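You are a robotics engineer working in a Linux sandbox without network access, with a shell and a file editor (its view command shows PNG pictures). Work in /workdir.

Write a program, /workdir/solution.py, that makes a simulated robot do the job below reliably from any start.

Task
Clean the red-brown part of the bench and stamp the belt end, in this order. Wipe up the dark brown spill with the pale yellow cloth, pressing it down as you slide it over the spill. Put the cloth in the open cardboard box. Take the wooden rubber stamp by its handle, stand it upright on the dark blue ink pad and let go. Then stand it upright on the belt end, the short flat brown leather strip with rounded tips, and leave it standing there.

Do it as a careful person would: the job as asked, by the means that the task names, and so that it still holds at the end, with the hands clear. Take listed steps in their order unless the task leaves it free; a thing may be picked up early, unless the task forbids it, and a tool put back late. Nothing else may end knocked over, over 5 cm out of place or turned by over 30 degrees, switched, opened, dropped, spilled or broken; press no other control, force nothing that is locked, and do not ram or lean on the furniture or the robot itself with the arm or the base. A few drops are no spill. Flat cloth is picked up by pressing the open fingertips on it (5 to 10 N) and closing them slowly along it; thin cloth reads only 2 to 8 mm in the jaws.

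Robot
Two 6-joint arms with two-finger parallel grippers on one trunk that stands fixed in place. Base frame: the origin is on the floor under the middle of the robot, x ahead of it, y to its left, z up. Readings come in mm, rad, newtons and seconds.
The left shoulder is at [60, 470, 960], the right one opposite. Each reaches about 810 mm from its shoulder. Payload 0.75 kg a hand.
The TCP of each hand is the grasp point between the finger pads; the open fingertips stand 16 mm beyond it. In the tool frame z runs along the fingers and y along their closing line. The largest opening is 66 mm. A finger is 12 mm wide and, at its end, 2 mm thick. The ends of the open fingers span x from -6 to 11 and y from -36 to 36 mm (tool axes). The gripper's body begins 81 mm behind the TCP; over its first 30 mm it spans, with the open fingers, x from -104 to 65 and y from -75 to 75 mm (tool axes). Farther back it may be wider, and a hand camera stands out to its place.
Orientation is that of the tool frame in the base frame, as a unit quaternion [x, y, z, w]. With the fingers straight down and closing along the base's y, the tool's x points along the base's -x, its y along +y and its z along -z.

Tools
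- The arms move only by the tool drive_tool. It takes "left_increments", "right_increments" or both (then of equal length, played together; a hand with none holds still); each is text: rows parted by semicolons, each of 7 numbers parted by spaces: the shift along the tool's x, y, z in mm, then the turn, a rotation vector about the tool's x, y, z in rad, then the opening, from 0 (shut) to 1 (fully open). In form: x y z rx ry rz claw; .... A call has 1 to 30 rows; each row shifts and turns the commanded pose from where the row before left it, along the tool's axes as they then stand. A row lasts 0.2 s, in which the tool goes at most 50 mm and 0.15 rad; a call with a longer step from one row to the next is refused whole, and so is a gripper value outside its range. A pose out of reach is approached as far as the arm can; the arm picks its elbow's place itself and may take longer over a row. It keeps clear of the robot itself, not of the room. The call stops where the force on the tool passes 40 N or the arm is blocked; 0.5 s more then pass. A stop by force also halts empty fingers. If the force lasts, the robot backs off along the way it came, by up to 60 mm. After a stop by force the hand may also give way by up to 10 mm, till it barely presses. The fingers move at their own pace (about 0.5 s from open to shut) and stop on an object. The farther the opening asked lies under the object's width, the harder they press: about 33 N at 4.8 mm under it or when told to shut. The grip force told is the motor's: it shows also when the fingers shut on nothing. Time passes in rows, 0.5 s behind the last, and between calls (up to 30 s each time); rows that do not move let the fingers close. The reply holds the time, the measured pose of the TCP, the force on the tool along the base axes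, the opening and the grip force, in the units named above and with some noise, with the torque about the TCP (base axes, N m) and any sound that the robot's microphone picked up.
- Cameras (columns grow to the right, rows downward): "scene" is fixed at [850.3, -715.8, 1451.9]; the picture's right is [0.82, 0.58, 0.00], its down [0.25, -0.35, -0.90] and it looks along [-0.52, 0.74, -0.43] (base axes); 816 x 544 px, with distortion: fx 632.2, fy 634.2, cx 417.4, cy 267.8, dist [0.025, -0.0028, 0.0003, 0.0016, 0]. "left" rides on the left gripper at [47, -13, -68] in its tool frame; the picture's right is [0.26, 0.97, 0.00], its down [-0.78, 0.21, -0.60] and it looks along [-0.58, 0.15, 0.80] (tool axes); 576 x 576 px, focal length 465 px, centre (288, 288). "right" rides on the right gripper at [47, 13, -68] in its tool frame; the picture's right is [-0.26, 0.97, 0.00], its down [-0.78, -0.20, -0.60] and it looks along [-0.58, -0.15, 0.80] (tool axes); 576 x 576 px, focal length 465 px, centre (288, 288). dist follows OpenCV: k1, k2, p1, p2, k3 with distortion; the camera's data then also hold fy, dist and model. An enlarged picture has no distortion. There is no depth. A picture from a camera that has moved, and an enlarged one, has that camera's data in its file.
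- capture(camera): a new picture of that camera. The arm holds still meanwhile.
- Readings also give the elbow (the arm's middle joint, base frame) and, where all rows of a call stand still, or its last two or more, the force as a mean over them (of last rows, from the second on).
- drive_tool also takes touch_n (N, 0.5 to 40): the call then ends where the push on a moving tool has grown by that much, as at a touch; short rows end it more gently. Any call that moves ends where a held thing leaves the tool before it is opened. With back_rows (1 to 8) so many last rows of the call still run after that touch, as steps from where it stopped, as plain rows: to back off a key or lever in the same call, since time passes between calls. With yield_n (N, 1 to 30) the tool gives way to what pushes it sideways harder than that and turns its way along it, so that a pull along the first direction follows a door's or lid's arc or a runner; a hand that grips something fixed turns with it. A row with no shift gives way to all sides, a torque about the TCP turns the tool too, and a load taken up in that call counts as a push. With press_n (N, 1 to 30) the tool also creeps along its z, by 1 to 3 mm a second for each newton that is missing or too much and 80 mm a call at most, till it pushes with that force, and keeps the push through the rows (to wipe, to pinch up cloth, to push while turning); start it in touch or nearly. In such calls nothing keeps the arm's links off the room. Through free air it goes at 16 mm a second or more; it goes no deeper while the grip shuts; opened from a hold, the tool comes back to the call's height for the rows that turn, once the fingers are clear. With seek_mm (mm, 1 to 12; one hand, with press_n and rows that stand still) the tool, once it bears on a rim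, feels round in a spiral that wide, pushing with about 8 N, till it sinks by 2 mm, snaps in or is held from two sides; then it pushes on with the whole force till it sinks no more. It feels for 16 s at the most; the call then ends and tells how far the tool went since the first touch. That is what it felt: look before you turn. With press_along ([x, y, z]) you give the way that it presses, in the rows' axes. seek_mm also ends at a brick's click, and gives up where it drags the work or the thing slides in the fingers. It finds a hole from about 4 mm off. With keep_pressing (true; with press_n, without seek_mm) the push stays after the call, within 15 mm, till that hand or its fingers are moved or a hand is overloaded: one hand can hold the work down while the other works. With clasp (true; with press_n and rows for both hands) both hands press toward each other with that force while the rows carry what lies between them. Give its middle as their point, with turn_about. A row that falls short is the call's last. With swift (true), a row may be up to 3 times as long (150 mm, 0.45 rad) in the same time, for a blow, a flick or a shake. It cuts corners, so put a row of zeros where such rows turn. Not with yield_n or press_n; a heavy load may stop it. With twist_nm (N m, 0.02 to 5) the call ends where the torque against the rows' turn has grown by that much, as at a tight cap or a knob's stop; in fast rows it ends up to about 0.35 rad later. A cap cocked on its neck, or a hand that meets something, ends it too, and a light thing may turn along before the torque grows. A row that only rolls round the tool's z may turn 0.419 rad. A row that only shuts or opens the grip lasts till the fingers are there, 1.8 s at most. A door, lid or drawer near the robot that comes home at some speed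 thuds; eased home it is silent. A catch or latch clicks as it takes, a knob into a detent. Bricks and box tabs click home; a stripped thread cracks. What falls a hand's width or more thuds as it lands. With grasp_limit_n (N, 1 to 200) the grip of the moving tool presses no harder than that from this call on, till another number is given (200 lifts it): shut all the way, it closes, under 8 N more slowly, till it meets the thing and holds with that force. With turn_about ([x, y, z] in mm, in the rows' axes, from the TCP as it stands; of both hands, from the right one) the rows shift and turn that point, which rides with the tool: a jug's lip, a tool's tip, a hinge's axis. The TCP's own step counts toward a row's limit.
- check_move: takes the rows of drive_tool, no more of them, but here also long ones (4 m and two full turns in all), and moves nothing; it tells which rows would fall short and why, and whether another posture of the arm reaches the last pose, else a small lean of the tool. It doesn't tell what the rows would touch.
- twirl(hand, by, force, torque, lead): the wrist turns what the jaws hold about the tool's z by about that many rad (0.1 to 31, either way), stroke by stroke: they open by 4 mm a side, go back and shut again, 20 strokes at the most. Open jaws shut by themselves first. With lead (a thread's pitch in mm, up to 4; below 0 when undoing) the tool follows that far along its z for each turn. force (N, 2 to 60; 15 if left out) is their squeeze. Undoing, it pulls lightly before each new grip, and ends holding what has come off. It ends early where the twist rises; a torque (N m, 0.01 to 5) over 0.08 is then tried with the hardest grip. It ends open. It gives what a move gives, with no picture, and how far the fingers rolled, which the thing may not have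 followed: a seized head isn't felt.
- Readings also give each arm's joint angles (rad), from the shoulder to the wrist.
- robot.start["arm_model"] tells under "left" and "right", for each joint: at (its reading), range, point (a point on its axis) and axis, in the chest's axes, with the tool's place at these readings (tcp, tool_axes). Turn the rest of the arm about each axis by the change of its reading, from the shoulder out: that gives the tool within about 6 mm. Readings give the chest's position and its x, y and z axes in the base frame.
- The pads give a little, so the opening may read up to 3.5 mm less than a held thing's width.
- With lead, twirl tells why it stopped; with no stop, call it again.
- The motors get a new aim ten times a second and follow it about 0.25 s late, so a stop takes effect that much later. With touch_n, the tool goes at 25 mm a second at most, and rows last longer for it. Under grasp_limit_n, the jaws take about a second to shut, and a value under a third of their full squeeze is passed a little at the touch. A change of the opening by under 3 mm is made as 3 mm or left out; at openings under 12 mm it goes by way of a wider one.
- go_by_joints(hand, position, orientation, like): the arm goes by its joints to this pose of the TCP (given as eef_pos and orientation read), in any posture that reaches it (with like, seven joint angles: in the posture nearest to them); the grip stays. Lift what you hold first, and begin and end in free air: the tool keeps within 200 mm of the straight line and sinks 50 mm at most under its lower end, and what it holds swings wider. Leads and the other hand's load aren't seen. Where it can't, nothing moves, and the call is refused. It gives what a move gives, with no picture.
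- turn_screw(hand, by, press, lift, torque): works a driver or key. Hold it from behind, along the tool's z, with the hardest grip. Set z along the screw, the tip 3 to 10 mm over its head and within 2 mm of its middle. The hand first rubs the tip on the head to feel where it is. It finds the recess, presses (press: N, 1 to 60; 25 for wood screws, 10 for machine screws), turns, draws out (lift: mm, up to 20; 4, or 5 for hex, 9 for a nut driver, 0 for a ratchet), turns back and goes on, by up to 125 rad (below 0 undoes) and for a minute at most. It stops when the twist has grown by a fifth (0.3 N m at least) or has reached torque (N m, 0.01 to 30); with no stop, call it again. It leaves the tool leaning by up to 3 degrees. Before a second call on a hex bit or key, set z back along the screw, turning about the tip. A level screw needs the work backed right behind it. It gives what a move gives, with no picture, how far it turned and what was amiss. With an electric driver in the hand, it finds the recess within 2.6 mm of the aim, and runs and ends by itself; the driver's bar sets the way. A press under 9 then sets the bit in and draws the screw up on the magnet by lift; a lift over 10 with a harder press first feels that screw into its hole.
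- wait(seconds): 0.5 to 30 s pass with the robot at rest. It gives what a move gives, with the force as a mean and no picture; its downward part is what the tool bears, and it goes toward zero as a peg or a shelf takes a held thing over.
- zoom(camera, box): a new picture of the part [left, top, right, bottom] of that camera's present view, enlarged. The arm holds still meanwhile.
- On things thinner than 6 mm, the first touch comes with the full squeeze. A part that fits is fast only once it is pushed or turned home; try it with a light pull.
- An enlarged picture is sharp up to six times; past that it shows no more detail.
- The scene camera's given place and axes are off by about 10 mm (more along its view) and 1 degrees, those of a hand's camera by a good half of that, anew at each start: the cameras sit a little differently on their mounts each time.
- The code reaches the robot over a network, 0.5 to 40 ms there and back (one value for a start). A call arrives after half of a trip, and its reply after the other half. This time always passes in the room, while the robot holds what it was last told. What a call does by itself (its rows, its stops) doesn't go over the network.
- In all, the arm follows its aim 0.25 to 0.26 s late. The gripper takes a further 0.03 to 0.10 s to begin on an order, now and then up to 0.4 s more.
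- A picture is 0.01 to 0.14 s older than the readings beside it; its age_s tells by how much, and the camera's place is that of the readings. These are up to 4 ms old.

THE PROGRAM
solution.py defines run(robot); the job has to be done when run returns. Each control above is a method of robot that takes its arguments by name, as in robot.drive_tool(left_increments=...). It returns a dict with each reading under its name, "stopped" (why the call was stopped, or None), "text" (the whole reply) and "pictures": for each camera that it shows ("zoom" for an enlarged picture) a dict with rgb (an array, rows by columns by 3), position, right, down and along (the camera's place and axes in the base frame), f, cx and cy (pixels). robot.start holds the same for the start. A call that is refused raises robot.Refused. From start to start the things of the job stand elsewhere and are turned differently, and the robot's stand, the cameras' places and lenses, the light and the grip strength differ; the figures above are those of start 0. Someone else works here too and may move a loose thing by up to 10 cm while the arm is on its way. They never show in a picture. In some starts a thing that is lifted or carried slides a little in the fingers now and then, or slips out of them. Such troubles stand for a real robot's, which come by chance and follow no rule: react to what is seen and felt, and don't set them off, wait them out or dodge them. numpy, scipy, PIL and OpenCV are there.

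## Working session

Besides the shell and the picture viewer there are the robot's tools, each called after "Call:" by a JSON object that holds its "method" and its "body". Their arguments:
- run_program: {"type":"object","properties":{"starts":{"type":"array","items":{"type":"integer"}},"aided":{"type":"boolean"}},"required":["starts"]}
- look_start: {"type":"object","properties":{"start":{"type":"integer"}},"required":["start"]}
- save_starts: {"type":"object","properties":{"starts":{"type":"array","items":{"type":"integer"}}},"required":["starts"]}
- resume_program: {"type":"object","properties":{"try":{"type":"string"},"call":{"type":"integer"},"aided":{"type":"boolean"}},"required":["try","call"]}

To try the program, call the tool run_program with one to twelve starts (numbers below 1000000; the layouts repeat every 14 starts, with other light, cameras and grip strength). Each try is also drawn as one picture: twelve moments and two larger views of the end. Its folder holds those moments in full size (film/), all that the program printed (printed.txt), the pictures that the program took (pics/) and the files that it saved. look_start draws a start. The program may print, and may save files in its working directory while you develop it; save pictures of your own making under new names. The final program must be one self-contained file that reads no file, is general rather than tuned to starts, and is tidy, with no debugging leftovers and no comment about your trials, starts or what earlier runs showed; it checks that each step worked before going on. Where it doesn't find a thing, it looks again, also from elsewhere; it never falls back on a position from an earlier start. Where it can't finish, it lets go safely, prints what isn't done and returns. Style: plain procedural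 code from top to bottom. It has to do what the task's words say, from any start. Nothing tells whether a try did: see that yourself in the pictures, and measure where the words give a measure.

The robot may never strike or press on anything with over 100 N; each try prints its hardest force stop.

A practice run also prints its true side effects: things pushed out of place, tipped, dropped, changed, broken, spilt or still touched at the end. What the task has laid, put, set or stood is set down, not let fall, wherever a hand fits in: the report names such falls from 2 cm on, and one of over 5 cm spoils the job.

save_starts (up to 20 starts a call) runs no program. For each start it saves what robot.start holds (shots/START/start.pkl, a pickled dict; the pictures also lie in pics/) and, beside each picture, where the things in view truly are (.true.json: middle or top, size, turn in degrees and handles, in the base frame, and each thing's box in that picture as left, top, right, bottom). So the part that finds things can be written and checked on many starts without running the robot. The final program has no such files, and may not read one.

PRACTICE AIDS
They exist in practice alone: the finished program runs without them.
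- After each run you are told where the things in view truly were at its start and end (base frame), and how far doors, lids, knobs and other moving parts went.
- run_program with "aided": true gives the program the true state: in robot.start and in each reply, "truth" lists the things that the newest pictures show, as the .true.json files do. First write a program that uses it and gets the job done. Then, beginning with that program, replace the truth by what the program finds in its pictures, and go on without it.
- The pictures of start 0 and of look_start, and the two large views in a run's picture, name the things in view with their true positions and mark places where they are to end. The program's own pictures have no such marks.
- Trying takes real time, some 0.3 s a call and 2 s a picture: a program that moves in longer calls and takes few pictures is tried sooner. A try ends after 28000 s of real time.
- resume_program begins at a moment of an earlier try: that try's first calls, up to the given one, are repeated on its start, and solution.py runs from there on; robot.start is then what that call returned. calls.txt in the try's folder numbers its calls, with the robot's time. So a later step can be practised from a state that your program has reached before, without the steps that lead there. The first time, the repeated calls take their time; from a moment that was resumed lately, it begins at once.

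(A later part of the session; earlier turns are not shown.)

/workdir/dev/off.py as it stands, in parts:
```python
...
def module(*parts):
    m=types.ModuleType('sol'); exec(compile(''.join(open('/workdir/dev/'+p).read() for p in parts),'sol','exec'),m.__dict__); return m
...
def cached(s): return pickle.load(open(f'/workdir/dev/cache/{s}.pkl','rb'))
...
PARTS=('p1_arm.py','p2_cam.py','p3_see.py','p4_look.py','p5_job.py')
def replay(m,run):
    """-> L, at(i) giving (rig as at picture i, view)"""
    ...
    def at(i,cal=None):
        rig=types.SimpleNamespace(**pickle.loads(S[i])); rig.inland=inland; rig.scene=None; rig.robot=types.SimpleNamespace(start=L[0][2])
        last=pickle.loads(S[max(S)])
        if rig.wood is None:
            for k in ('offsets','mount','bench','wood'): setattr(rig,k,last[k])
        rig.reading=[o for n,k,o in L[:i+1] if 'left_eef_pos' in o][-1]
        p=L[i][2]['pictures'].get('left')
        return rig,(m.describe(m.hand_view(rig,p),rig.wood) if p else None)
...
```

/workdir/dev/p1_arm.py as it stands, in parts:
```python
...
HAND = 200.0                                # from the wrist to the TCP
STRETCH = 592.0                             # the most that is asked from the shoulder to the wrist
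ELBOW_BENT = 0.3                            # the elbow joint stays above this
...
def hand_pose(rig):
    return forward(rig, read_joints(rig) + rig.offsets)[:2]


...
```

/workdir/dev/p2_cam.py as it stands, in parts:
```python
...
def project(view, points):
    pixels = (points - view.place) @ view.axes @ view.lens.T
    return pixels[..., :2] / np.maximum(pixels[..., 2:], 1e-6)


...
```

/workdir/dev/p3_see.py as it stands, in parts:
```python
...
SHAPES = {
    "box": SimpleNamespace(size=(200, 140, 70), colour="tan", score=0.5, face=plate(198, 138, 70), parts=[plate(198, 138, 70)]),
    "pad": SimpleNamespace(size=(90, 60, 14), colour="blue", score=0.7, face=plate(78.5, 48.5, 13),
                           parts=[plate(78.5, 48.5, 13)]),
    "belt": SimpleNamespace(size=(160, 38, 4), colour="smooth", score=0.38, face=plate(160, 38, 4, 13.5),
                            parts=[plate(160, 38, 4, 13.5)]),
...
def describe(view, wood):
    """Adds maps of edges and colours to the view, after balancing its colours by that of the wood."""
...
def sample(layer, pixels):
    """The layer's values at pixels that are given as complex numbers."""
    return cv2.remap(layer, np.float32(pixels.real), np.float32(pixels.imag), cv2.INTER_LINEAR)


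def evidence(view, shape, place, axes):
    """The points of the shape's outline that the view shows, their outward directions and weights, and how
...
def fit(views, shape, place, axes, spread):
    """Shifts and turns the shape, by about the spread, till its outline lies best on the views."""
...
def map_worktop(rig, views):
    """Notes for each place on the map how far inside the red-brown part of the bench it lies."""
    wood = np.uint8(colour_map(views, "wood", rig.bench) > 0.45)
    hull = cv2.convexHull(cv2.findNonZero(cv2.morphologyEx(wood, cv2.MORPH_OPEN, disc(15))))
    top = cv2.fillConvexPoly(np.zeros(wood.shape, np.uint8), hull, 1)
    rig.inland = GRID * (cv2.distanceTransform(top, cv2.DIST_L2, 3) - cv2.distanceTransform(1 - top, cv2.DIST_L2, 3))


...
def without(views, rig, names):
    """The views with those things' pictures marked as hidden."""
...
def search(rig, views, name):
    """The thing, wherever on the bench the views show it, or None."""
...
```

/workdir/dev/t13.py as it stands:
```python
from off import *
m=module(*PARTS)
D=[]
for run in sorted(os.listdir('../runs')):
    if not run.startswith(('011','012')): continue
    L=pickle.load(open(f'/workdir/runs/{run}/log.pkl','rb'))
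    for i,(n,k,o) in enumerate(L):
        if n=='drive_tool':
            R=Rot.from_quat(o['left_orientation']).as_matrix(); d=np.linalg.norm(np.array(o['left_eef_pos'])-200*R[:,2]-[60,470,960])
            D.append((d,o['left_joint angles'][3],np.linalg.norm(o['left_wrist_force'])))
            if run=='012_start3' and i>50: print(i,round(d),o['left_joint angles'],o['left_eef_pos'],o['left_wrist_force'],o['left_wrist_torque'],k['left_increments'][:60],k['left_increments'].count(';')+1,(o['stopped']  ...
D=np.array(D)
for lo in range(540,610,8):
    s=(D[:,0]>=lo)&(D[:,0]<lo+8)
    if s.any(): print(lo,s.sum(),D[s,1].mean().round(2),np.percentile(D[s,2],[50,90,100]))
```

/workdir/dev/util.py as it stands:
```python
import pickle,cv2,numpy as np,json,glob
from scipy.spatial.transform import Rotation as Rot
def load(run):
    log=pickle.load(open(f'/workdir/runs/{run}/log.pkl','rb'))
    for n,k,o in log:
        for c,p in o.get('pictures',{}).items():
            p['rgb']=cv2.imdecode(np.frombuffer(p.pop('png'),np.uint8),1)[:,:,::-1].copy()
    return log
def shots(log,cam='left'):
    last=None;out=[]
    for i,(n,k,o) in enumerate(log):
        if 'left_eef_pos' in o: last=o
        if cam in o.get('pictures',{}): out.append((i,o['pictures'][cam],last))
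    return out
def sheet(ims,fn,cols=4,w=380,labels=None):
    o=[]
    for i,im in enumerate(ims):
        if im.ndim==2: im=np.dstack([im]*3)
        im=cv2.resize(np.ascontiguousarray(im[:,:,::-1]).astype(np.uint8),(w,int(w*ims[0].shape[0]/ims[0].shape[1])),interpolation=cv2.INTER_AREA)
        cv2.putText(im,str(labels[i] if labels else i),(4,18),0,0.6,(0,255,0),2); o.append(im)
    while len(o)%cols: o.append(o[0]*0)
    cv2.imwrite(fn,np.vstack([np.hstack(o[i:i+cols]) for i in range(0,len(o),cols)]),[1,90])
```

View /workdir/dev/b.jpg

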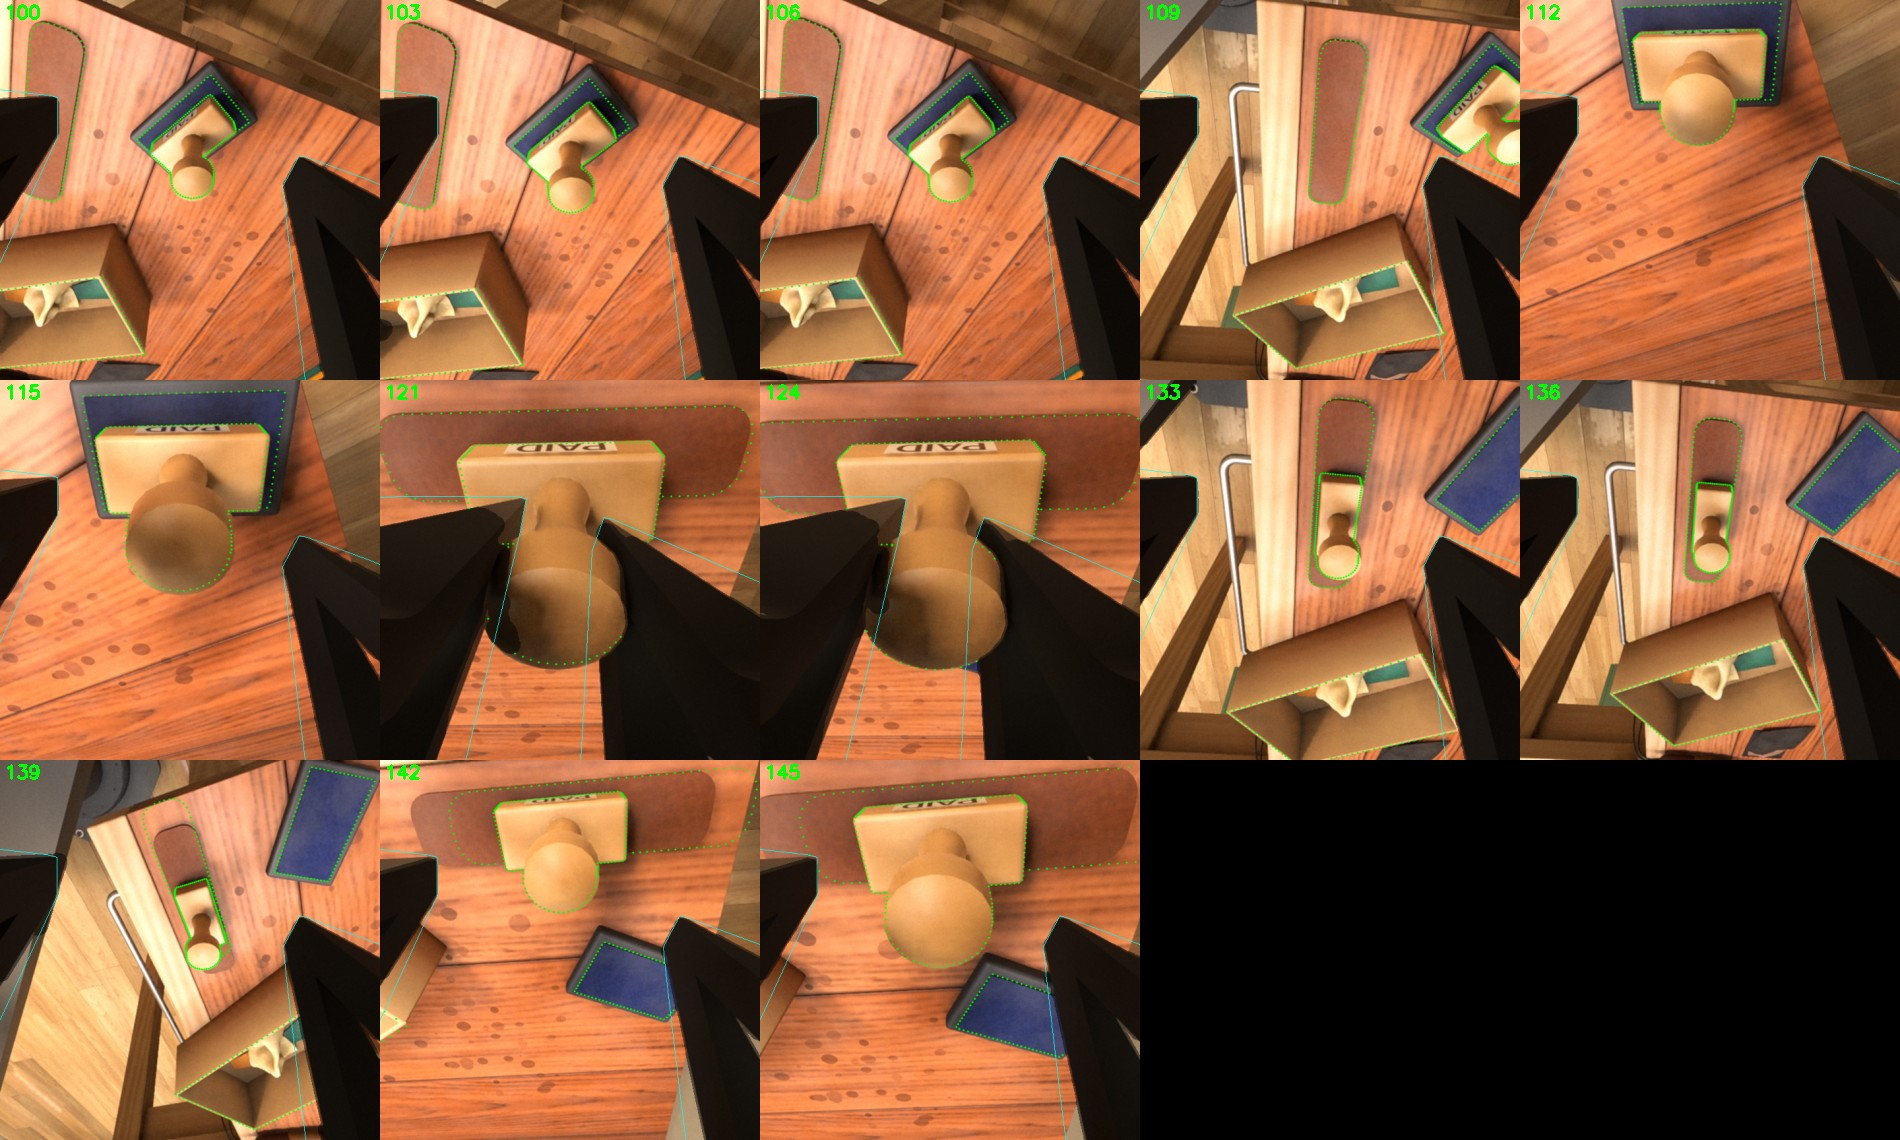

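```bash
cd /workdir/dev && cut -c1-260 ../runs/012_start3/printed.txt; cat t7.py t5.py; python - <<'E'
from off import *
L=load('012_start3')
for i,(n,k,o) in enumerate(L):
    if o.get('stopped') or i>len(L)-8 and 'left_eef_pos' in o: print(i,n,len(k.get('left_increments','').split(';')),o['time'],o['left_eef_pos'],o['left_wrist_force'],o['stopped']); 
    if o.get('stopped'): print('   ',o['text'][:600].replace('\n',' | '))
E
```

```text
#21 t22 survey 885.7 [579.13, 303.05, 885.7] [555.68, -13.43, 885.7] [450.15, 128.67, 885.7] [330.0, 116.93, 885.7] [706.07, 266.32, 885.7] [533.76, 225.67, 885.7] | w 66.0 0.0 F [17.8, -8.6, 9.5] 
#24 t38 plan 12.48 [694.08, 270.02, 887.7] lean 33 yaw -47 | w 66.0 0.1 F [-25.9, 8.8, -8.3] 
#29 t44 under 1.0 | w 66.0 0.1 F [-21.2, 3.5, -0.9] 
#32 t54 pinched [3.2, -5.21, 1.01] | w 2.1 33.2 F [8.9, -2.7, 11.2] 
#33 t57 plan 22.23 16 lean 3 yaw 63 | w 2.1 33.1 F [1.2, 0.5, -7.5] 
#39 t80 wiped -1.45 [8.18, -2.17, -1.69] | w 2.1 33.0 F [20.1, -10.0, 14.9] 
#41 t83 plan 21.98 16 lean 21 yaw 49 | w 2.1 32.8 F [-26.4, 11.8, -13.4] 
#47 t103 wiped -0.08 [8.38, 4.21, 0.33] | w 2.1 32.5 F [-8.6, 14.2, 14.6] 
#52 t110 left 1.0 0 | w 2.1 32.8 F [0.5, -1.2, 2.5] 
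#52 t110 plan 24.09 0 62 [555.68, -13.43, 947.7] lean 36 yaw -44 | w 2.1 32.8 F [0.5, -1.2, 2.5] 
#56 t116 box kept 0.9200000166893005 | w 2.1 32.7 F [-19.7, 19.4, -9.2] 
#58 STOPPED stopped in row 3 (left hand): the force on the tool passed its limit at 40 N (the readings are from after the stop); the commanded pose is now the mea [-24.2, 21.6, -7.2]
#58 t120 down [-0.05, -0.4, 15.47] | w 2.1 32.7 F [-24.2, 21.6, -7.2] stopped in row 3 (left hand): the force on the tool passed its limit at 40 N (the readings are from after the stop); the commanded pose is now the measured one
#61 STOPPED stopped in row 3 (left hand): the force on the tool passed its limit at 40 N (the readings are from after the stop); the commanded pose is now the mea [-6.1, 7.0, 1.3]
#63 STOPPED stopped in row 6 (left hand): the force on the tool passed its limit at 40 N (the readings are from after the stop); the commanded pose is now the mea [-16.3, 15.2, -3.5]
Traceback (most recent call last):
  File "solution.py", line 1204, in run
    _run(r)
    ~~~~^^^
  File "solution.py", line 1159, in run
    stow_cloth(rig)
    ~~~~~~~~~~^^^^^
  File "solution.py", line 989, in stow_cloth
    rise(rig, CLEAR + 30)
    ~~~~^^^^^^^^^^^^^^^^^
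  File "solution.py", line 682, in rise
    go(rig, [lifted(rig, *hand_pose(rig), height)], step)
    ~~^^^^^^^^^^^^^^^^^^^^^^^^^^^^^^^^^^^^^^^^^^^^^^^^^^^
  File "solution.py", line 678, in go
    raise GiveUp("the arm is held up on its way")
<run_path>.GiveUp: the arm is held up on its way
# offline planning check on cached surveys
from off import *
m=module('p1_arm.py','p2_cam.py','p3_see.py','p4_look.py','p5_job.py')
from types import SimpleNamespace as NS
def note(tag,*v):
    f=lambda v:'lean %.0f yaw %.0f'%(np.degrees(np.arccos(-v[2,2])),np.degrees(np.arctan2(-v[1,0],-v[0,0]))) if isinstance(v,np.ndarray) and v.shape==(3,3) else np.round(v,0)
    print('  ',tag,*map(f,v))
m.note=note
L=load('009_start15')
for s in range(14):
    rig=m.make_rig(NS(start=L[0][2])); T=truth(s); t=time.time()
    for n in m.SHAPES: rig.things[n]=NS(place=np.r_[T[n]['centre'][:2],885.],axes=m.turn([0,0,np.radians(T[n]['yaw'])]))
    c=np.r_[T['cloth']['centre'][:2],885.]; print(s)
    o=[]
    for nearer in (0,12,24,36):
        tip=c-nearer*m.heading(m.bearing(rig,c))+2*m.UP; cost,gap,tool=m.posture(rig,[tip,tip+30*m.UP],66.); o.append((cost+.25*nearer,gap,nearer,tool))
    note('pinch',*min(o,key=lambda a:a[0]))
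    sp=c+[-168,-39,3]; path=sp+m.plate(84,84,0,30)[::2]
    note('wipe',*m.posture(rig,path,3.,rolls=(0,-30,30,-60,60,-90,90)))
    m.plan_drop(rig,rig.things['box'])
    m.plan_grip(rig,rig.things['stamp'],'pad'); rig.things['stamp']=NS(place=rig.things['pad'].place+13*m.UP,axes=rig.things['pad'].axes); m.plan_grip(rig,rig.things['stamp'],'belt')
    print('   %.1fs'%(time.time()-t))
from off import *
m=module('p1_arm.py','p2_cam.py','p3_see.py')
for s in map(int,sys.argv[1:]):
    rig,V,sc=cached(s); T=truth(s); t=time.time(); V=[m.describe(v,rig.wood) for v in V]; m.map_worktop(rig,V[:8]); o=[]
    for n in ('stamp','box','pad','belt','cloth','spill'):
        f=rig.things[n]=m.search(rig,V[:8],n)
        if f is None: o.append(n+' NONE'); del rig.things[n]
    F=rig.things; sh=rig.shoulder
    dj=np.mean([m.wrap(m.bearing(rig,F[n].place)-m.bearing(rig,T[n]['centre']),6.283) for n in ('stamp','box','pad','belt') if n in F]); R=m.turn([0,0,-dj])
    for n,f in F.items():
        c=np.array(T[n]['centre'] if n in T else np.array(T['cloth']['centre'])+[-168,-39,0]); e=(R@(f.place-sh)+sh-c)[:2]
        o.append('%s %s'%(n,e.round(1))+(' %.1f s%.2f c%.2f'%(m.wrap(yawof(f.axes)-np.degrees(dj)-T[n]['yaw'],180),f.score,f.colour) if n in m.SHAPES else ' a%d'%(len(f.places)*4)))
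    print(s,'%.0fs j0 %.1f'%(time.time()-t,np.degrees(dj)),' | '.join(o))
    # single-view scores at the true pose and best false scores
    for n,shp in m.SHAPES.items():
        if n not in F: continue
        sp=np.array([2.5,2.5,0,0,0,4/shp.size[0]]); tr=[];fa=[]
        for k,v in enumerate(V):
            vv=[v] if n=='stamp' else m.without([v],rig,['stamp'])
            f=m.fit(vv,shp,F[n].place,F[n].axes,sp)
            if f.seen>.55: tr.append('%d:%.2f/%.1f'%(k,f.score,np.linalg.norm(f.place-F[n].place)))
            if k in (2,3,5,10) and n!='box' or k==3:
                for p,a in m.likely_poses(rig,vv,shp,rig.bench):
                    g=m.fit(vv,shp,p,a,sp)
                    if g.seen>.55 and np.linalg.norm(g.place-F[n].place)>8: fa.append(g.score)
        print('    ',n,' '.join(tr),' false',np.sort(fa)[::-1][:3],flush=True)
57 drive_tool 9 118.5 [546.5, -11.2, 975.3] [-26.1, 24.7, -8.0] None
58 drive_tool 3 119.7 [545.9, -11.8, 978.1] [-24.2, 21.6, -7.2] stopped in row 3 (left hand): the force on the tool passed its limit at 40 N (the readings are from after the stop); the commanded pose is now the measured one
    time: 119.7 | left_eef_pos: [545.9, -11.8, 978.1] | left_orientation: [0.358, 0.88, -0.132, 0.283] | left_wrist_force: [-24.2, 21.6, -7.2] | left_wrist_torque: [-0.17, -0.22, 0.09] | left_width: 2.1 | left_finger_force: 32.7 | left_joint angles: [0.773, 0.869, 0.0, 0.599, 0.035, 1.042, -0.009] | left_elbow: [252.0, 283.3, 1108.0] | right_eef_pos: [300.4, -470.1, 1157.9] | right_orientation: [0.002, 1.0, 0.001, -0.004] | right_wrist_force: [0.1, 0.4, -0.4] | right_wrist_torque: [0.0, -0.02, -0.01] | right_width: 66.0 | right_finger_force: 0.0 | right_joint angles: [-0.002, -0.335, 0.0, 1.585, 0.002, 1.902, 0.002] | right_elbo
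60 drive_tool 5 122.0 [545.5, -12.3, 978.4] [4.0, -4.0, 1.3] None
61 drive_tool 4 123.1 [546.1, -11.4, 982.8] [-6.1, 7.0, 1.3] stopped in row 3 (left hand): the force on the tool passed its limit at 40 N (the readings are from after the stop); the commanded pose is now the measured one
    time: 123.1 | left_eef_pos: [546.1, -11.4, 982.8] | left_orientation: [0.357, 0.876, -0.136, 0.294] | left_wrist_force: [-6.1, 7.0, 1.3] | left_wrist_torque: [0.03, 0.08, -0.05] | left_width: 35.9 | left_finger_force: 0.1 | left_joint angles: [0.773, 0.84, 0.0, 0.648, 0.033, 0.997, -0.01] | left_elbow: [248.2, 286.0, 1116.0] | right_eef_pos: [300.4, -470.1, 1157.9] | right_orientation: [0.002, 1.0, 0.001, -0.004] | right_wrist_force: [0.4, -0.2, 0.1] | right_wrist_torque: [0.02, -0.02, -0.01] | right_width: 66.0 | right_finger_force: 0.0 | right_joint angles: [-0.002, -0.335, 0.0, 1.585, 0.002, 1.902, 0.002] | right_elbow: [
62 wait 1 124.1 [546.1, -11.5, 982.6] [-7.1, 7.2, 0.8] None
63 drive_tool 7 125.7 [546.8, -12.0, 996.5] [-16.3, 15.2, -3.5] stopped in row 6 (left hand): the force on the tool passed its limit at 40 N (the readings are from after the stop); the commanded pose is now the measured one
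    time: 125.7 | left_eef_pos: [546.8, -12.0, 996.5] | left_orientation: [0.35, 0.874, -0.142, 0.306] | left_wrist_force: [-16.3, 15.2, -3.5] | left_wrist_torque: [-0.33, -0.17, 0.01] | left_width: 35.9 | left_finger_force: 0.0 | left_joint angles: [0.773, 0.82, 0.0, 0.651, 0.035, 0.984, 0.0] | left_elbow: [245.9, 289.0, 1120.8] | right_eef_pos: [300.4, -470.1, 1157.9] | right_orientation: [0.002, 1.0, 0.001, -0.004] | right_wrist_force: [0.2, 0.2, 0.3] | right_wrist_torque: [0.01, -0.02, -0.04] | right_width: 66.0 | right_finger_force: 0.3 | right_joint angles: [-0.002, -0.335, 0.0, 1.585, 0.002, 1.902, 0.002] | right_elbow: [
```

```bash
cd /workdir/dev && sed -i 's/^STRETCH = 592.0 /STRETCH = 570.0 /' p1_arm.py && python t7.py 2>&1 | paste -sd' ' | sed 's/s [0-9]* /s\n/g' | sed 's/  */ /g' | cut -c1-330; python t13.py | tail -20
```

```text
0 pinch 21.0 22.0 36 lean 39 yaw -20 wipe 32.0 14.0 lean 24 yaw 63 plan 22.0 0 86 [536. -48. 971.] lean 48 yaw -47 plan 80.0 [ 0. -80. -5. 45.] lean 0 yaw 62 plan 46.0 [ 0. 50. -10. -72.] lean 0 yaw -91 2.0s
 pinch 14.0 22.0 0 lean 39 yaw -3 wipe 8.0 23.0 lean 9 yaw 32 plan 23.0 0 50 [466. -12. 935.] lean 27 yaw -50 plan 96.0 [ 3. 50. 1. -44.] lean 3 yaw -63 plan 64.0 [ 0. -40. -4. -80.] lean 0 yaw 2 0.4s
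 pinch 11.0 27.0 0 lean 36 yaw -18 wipe 4.0 23.0 lean 9 yaw -43 plan 19.0 0 50 [489. -6. 935.] lean 30 yaw -33 plan 88.0 [ 0. -60. 0. -41.] lean 0 yaw 50 plan 70.0 [ 0. -40. -1. -82.] lean 0 yaw 2 0.3s
 pinch 41.0 10.0 0 lean 42 yaw -48 wipe 23.0 18.0 lean 30 yaw 17 plan 17.0 0 62 [549. -21. 947.] lean 45 yaw -45 plan 66.0 [ 6. -60. -9. -51.] lean 6 yaw 42 plan 62.0 [ 0. -50. -11. -72.] lean 0 yaw 8 2.2s
 pinch 11.0 27.0 0 lean 36 yaw -18 wipe 9.0 24.0 lean 9 yaw 47 plan 21.0 0 62 [515. -28. 947.] lean 39 yaw -48 plan 59.0 [ 0. -10. -5. -77.] lean 0 yaw -3 plan 59.0 [ 0. -80. -3. -80.] lean 0 yaw 37 0.5s
 pinch 11.0 27.0 0 lean 36 yaw -18 wipe 3.0 48.0 lean 9 yaw -28 plan 15.0 24 74 [543. -67. 959.] lean 54 yaw -48 plan 73.0 [ 6. -40. -8. -68.] lean 6 yaw 33 plan 72.0 [ 3. -70. -6. -77.] lean 3 yaw 27 0.3s
 pinch 11.0 27.0 0 lean 36 yaw -18 wipe 13.0 19.0 lean 9 yaw -88 plan 17.0 24 62 [497. -58. 947.] lean 42 yaw -50 plan 171.0 [ 0. -20. -8. -40.] lean 0 yaw 7 plan 102.0 [ 0. -40. -8. -75.] lean 0 yaw 10 0.8s
 pinch 25.0 18.0 0 lean 42 yaw 12 wipe 28.0 14.0 lean 24 yaw 34 plan 18.0 0 50 [510. -6. 935.] lean 33 yaw -32 plan 114.0 [ 3. -20. 1. -39.] lean 3 yaw 3 plan 85.0 [ 0. -30. -8. -75.] lean 0 yaw -2 2.6s
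 pinch 11.0 27.0 0 lean 36 yaw -18 wipe 12.0 23.0 lean 12 yaw 63 plan 18.0 0 74 [535. -30. 959.] lean 45 yaw -31 plan 110.0 [ 0. -40. 2. -2.] lean 0 yaw 25 plan 88.0 [ 0. 0. -1. -83.] lean 0 yaw -40 0.7s
 pinch 11.0 27.0 0 lean 36 yaw -18 wipe 18.0 22.0 lean 24 yaw -45 plan 21.0 0 62 [523. -23. 947.] lean 39 yaw -47 plan 153.0 [ 0. 70. 5. -70.] lean 0 yaw -86 plan 109.0 [ 0. -60. -5. -78.] lean 0 yaw 32 1.4s
 pinch 39.0 11.0 0 lean 42 yaw 12 wipe 7.0 26.0 lean 9 yaw 17 plan 19.0 0 50 [484. -34. 935.] lean 33 yaw -50 plan 168.0 [ 12. -20. -2. -9.] lean 12 yaw 7 plan 87.0 [ 0. -10. -1. -82.] lean 0 yaw -20 0.5s
 pinch 11.0 27.0 0 lean 36 yaw -18 wipe 13.0 21.0 lean 12 yaw 63 plan 20.0 0 74 [555. -33. 959.] lean 48 yaw -45 plan 165.0 [ 0. 40. 6. -17.] lean 0 yaw -56 plan 117.0 [ 0. -10. -1. -82.] lean 0 yaw -17 0.9s
 pinch 21.0 22.0 36 lean 39 yaw -20 wipe 7.0 22.0 lean 21 yaw -29 plan 18.0 12 86 [596. -47. 971.] lean 63 yaw -44 plan 112.0 [ 0. 70. -4. -77.] lean 0 yaw -83 plan 113.0 [ 0. -70. -12. -70.] lean 0 yaw 28 0.4s
 pinch 21.0 22.0 36 lean 39 yaw -20 wipe 50.0 0.0 lean 21 yaw -29 plan 17.0 24 62 [541. -18. 947.] lean 42 yaw -45 plan 40.0 [ 6. 30. 1. -54.] lean 6 yaw -56 plan 43.0 [ 3. -50. -4. -78.] lean 3 yaw 8 2.0s
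53 588 [0.777, 0.686, 0.0, 0.682, 0.024, 0.929, -0.009] [542.1, -8.7, 1081.8] [-22.1, 22.2, -11.1] [0.26, 0.26, 0.04] 0.00000 0.00000 0.00000 0.00000 0.00000 0.00000 0.00000; -10 14 
57 595 [0.771, 0.883, 0.0, 0.578, 0.037, 1.059, -0.016] [546.5, -11.2, 975.3] [-26.1, 24.7, -8.0] [-0.18, -0.31, 0.09] 15.79028 1.91982 11.23583 0.00349 0.04695 -0.00800 0.00000;  9 
58 593 [0.773, 0.869, 0.0, 0.599, 0.035, 1.042, -0.009] [545.9, -11.8, 978.1] [-24.2, 21.6, -7.2] [-0.17, -0.22, 0.09] -13.41687 -3.59334 -21.64193 -0.00444 -0.04427 0.00283 0.000 3 stopped in row 3 (left hand): 
60 594 [0.773, 0.869, 0.0, 0.599, 0.038, 1.04, -0.009] [545.5, -12.3, 978.4] [4.0, -4.0, 1.3] [0.12, 0.03, 0.02] 0.00000 0.00000 0.00000 0.00000 0.00000 0.00000 0.11182; 0.0 5 
61 590 [0.773, 0.84, 0.0, 0.648, 0.033, 0.997, -0.01] [546.1, -11.4, 982.8] [-6.1, 7.0, 1.3] [0.03, 0.08, -0.05] -10.04234 -0.72666 -14.37492 0.00199 -0.03491 0.00191 0.5500 4 stopped in row 3 (left hand): 
63 590 [0.773, 0.82, 0.0, 0.651, 0.035, 0.984, 0.0] [546.8, -12.0, 996.5] [-16.3, 15.2, -3.5] [-0.33, -0.17, 0.01] -5.61145 -0.47196 -7.60695 0.00070 -0.01645 -0.00492 0.55000 7 stopped in row 6 (left hand): 
540 27 1.1 [20.59 27.13 27.37]
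548 44 1.05 [20.74 26.51 29.1 ]
556 30 0.99 [23.4  26.94 30.29]
564 27 0.93 [25.99 29.66 32.44]
572 51 0.82 [25.03 29.03 34.25]
580 92 0.72 [24.03 31.94 37.66]
588 66 0.65 [27.65 35.83 39.02]
596 2 0.55 [34.4  34.43 34.43]
```

```bash
cd /workdir/dev && sed -i 's/^STRETCH = 570.0 /STRETCH = 592.0 /' p1_arm.py && cat > t14.py <<'E'
# belt maps in views with the stamp on it
from off import *
m=module(*PARTS); ims=[];lab=[]
for run,ids in [('012_start2',(109,121,136,142)),('012_start12',None),('012_start13',None)]:
    L,at=replay(m,run)
    if ids is None:
        k=[i for i,e in enumerate(L) if 'zoom' in e[2].get('pictures',{})][-1]
        ids=[i for i,e in enumerate(L) if 'left' in e[2].get('pictures',{}) and i>k-14][:6]; ids=[ids[j] for j in (0,2,3,4)]
    for i in ids[1:]:
        rig,v=at(i); b=rig.things['belt']; tcp,tool=m.hand_pose(rig)
        if rig.held: rig.things['stamp'].place,rig.things['stamp'].axes=tcp+tool@rig.held[0],tool@rig.held[1]
        vv=m.without([v],rig,['stamp'])
        f=m.fit(vv,m.SHAPES['belt'],b.place,b.axes,np.array([2.5,2.5,0,0,0,.025]))
        print(run,i,f.place-b.place,'%.2f seen %.2f col %.2f'%(f.score,f.seen,f.colour))
        ims+=[v.rgb,np.uint8(255*v.colours['smooth']),np.uint8(255*abs(v.edges))]; lab+=[i]*3
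sheet(ims,'a.jpg',9,210,lab)
sheet(ims[:18],'a.jpg',6,310,lab)
E
python t14.py
```

```text
012_start2 121 [ 0.58 -1.    0.  ] 0.54 seen 0.75 col 0.59
012_start2 136 [0.13 0.46 0.  ] 0.38 seen 0.89 col 0.31
012_start2 142 [ 1.44 -2.42  0.  ] 0.15 seen 0.92 col 0.29
012_start12 138 [ 0.43 -0.47  0.  ] 0.24 seen 0.89 col 0.20
012_start12 141 [-0.02  0.2   0.  ] 0.25 seen 0.87 col 0.20
012_start12 144 [-0.19  1.42  0.  ] 0.13 seen 0.26 col 0.18
012_start13 133 [ 0.86 -1.01  0.  ] 0.27 seen 0.90 col 0.23
012_start13 136 [-0.14 -0.24  0.  ] 0.27 seen 0.89 col 0.23
012_start13 139 [0.01 1.3  0.  ] 0.45 seen 0.34 col 0.69
```

View /workdir/dev/a.jpg

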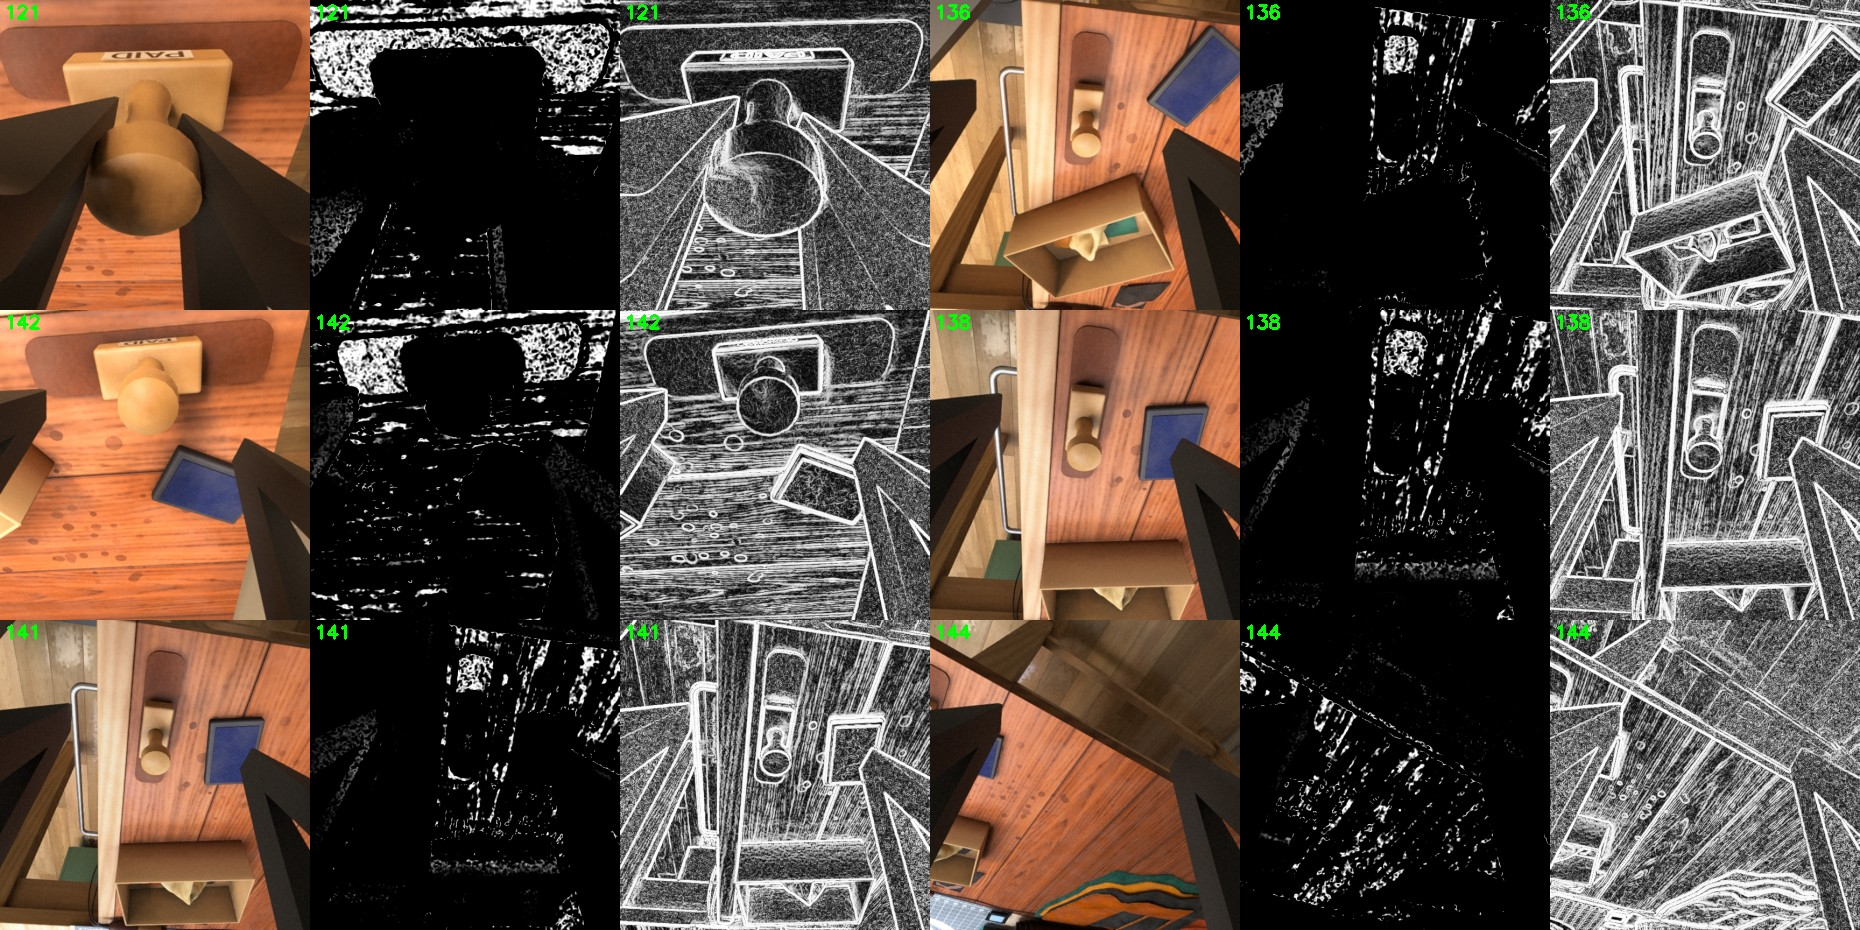

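```bash
cd /workdir/dev && cat > t15.py <<'E'
# signed brightness step and smoothness at the true belt pose
from off import *
m=module(*PARTS[:3]); shp=m.SHAPES['belt']; store={}
for s in range(15,29):
    rig,V,sc=cached(s); V=[m.describe(v,rig.wood) for v in V]; m.map_worktop(rig,V[:8])
    for n in ('stamp','box','pad','belt'): rig.things[n]=m.search(rig,V[:8],n)
    store[s]=rig.things; b=rig.things['belt']; o=[]
    for k,v in enumerate(m.without(V,rig,['stamp'])):
        f=m.fit([v],shp,b.place,b.axes,np.array([2.5,2.5,0,0,0,.025]))
        if f.seen<.55: continue
        P,out,w,_=m.evidence(v,shp,f.place,f.axes); px=m.project(v,P)@[1,1j]
        g=np.log(cv2.GaussianBlur(np.float32(v.rgb[...,0])+v.rgb[...,1],(0,0),1)+10)
        d=m.sample(g,(px+4*out)[:,None])-m.sample(g,(px-4*out)[:,None])
        ins=f.place+np.vstack([shp.face*[p,p,1] for p in (.2,.4,.6)])@f.axes.T; q=(m.project(v,ins)@[1,1j])[:,None]
        gr=np.hypot(cv2.GaussianBlur(v.edges.real,(0,0),3),cv2.GaussianBlur(v.edges.imag,(0,0),3)); c=m.sample(v.clear,q)>.9
        wood=gr[(v.colours['wood']>.9)&(v.clear>.9)]
        o.append('%d:%.2f/%.2f g%.2f w%.2f,%.2f'%(k,*np.percentile(d,[15,50]),np.percentile(m.sample(gr,q)[c],70),*np.percentile(wood,[15,50])))
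    print(s,' | '.join(o),flush=True)
pickle.dump(store,open('cache/things.pkl','wb'))
E
python t15.py
```

```text
15 2:0.18/0.26 g0.06 w0.13,0.31 | 3:0.08/0.15 g0.05 w0.12,0.29 | 5:0.04/0.21 g0.04 w0.11,0.27 | 13:0.00/0.15 g0.07 w0.05,0.23
16 2:0.17/0.28 g0.07 w0.17,0.36 | 3:0.10/0.26 g0.05 w0.15,0.33 | 5:-0.51/-0.20 g0.07 w0.11,0.29 | 13:0.01/0.27 g0.05 w0.05,0.27
17 0:0.09/0.23 g0.06 w0.16,0.35 | 2:0.19/0.29 g0.06 w0.16,0.35 | 3:0.05/0.30 g0.06 w0.14,0.33 | 5:-0.44/-0.02 g0.11 w0.11,0.27 | 13:0.00/0.27 g0.07 w0.07,0.27
18 2:0.21/0.31 g0.08 w0.16,0.35 | 3:0.09/0.29 g0.07 w0.14,0.33 | 13:0.00/0.28 g0.06 w0.06,0.27
19 2:0.18/0.31 g0.06 w0.15,0.33 | 3:-0.00/0.29 g0.06 w0.13,0.31 | 5:-0.33/-0.15 g0.06 w0.11,0.28 | 13:0.01/0.29 g0.06 w0.06,0.26
20 2:0.22/0.31 g0.06 w0.14,0.31 | 3:0.12/0.30 g0.04 w0.14,0.31 | 5:-0.28/0.21 g0.08 w0.11,0.27 | 13:0.01/0.30 g0.05 w0.07,0.27
21 2:0.20/0.30 g0.05 w0.15,0.35 | 3:0.07/0.31 g0.06 w0.14,0.32 | 13:0.07/0.27 g0.10 w0.06,0.24
22 2:0.19/0.32 g0.07 w0.17,0.37 | 3:-0.00/0.31 g0.06 w0.14,0.33 | 5:-0.51/-0.18 g0.07 w0.10,0.28 | 13:0.04/0.32 g0.06 w0.06,0.26
23 2:0.16/0.31 g0.05 w0.16,0.35 | 3:0.08/0.31 g0.05 w0.14,0.33 | 13:0.08/0.29 g0.07 w0.06,0.27
24 2:0.21/0.32 g0.07 w0.14,0.32 | 3:0.09/0.30 g0.06 w0.13,0.30 | 5:-0.01/0.29 g0.10 w0.11,0.27 | 13:-0.00/0.30 g0.08 w0.07,0.26
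25 2:0.19/0.31 g0.06 w0.17,0.38 | 3:0.06/0.29 g0.06 w0.15,0.33 | 5:-0.34/-0.28 g0.05 w0.12,0.30 | 13:0.03/0.29 g0.07 w0.06,0.29
26 0:0.11/0.20 g0.06 w0.17,0.37 | 2:0.19/0.30 g0.06 w0.17,0.37 | 3:0.02/0.28 g0.05 w0.15,0.36 | 5:-0.05/0.23 g0.05 w0.11,0.29 | 13:-0.01/0.25 g0.06 w0.07,0.28
27 0:0.13/0.24 g0.06 w0.19,0.40 | 2:0.17/0.25 g0.06 w0.18,0.40 | 3:0.03/0.22 g0.07 w0.13,0.35 | 5:-0.27/0.18 g0.07 w0.11,0.30 | 13:0.03/0.23 g0.06 w0.06,0.29
28 0:0.13/0.23 g0.06 w0.16,0.36 | 2:0.20/0.29 g0.08 w0.16,0.35 | 3:0.14/0.24 g0.06 w0.14,0.36 | 5:0.07/0.24 g0.06 w0.10,0.27 | 13:0.03/0.25 g0.05 w0.06,0.28
```

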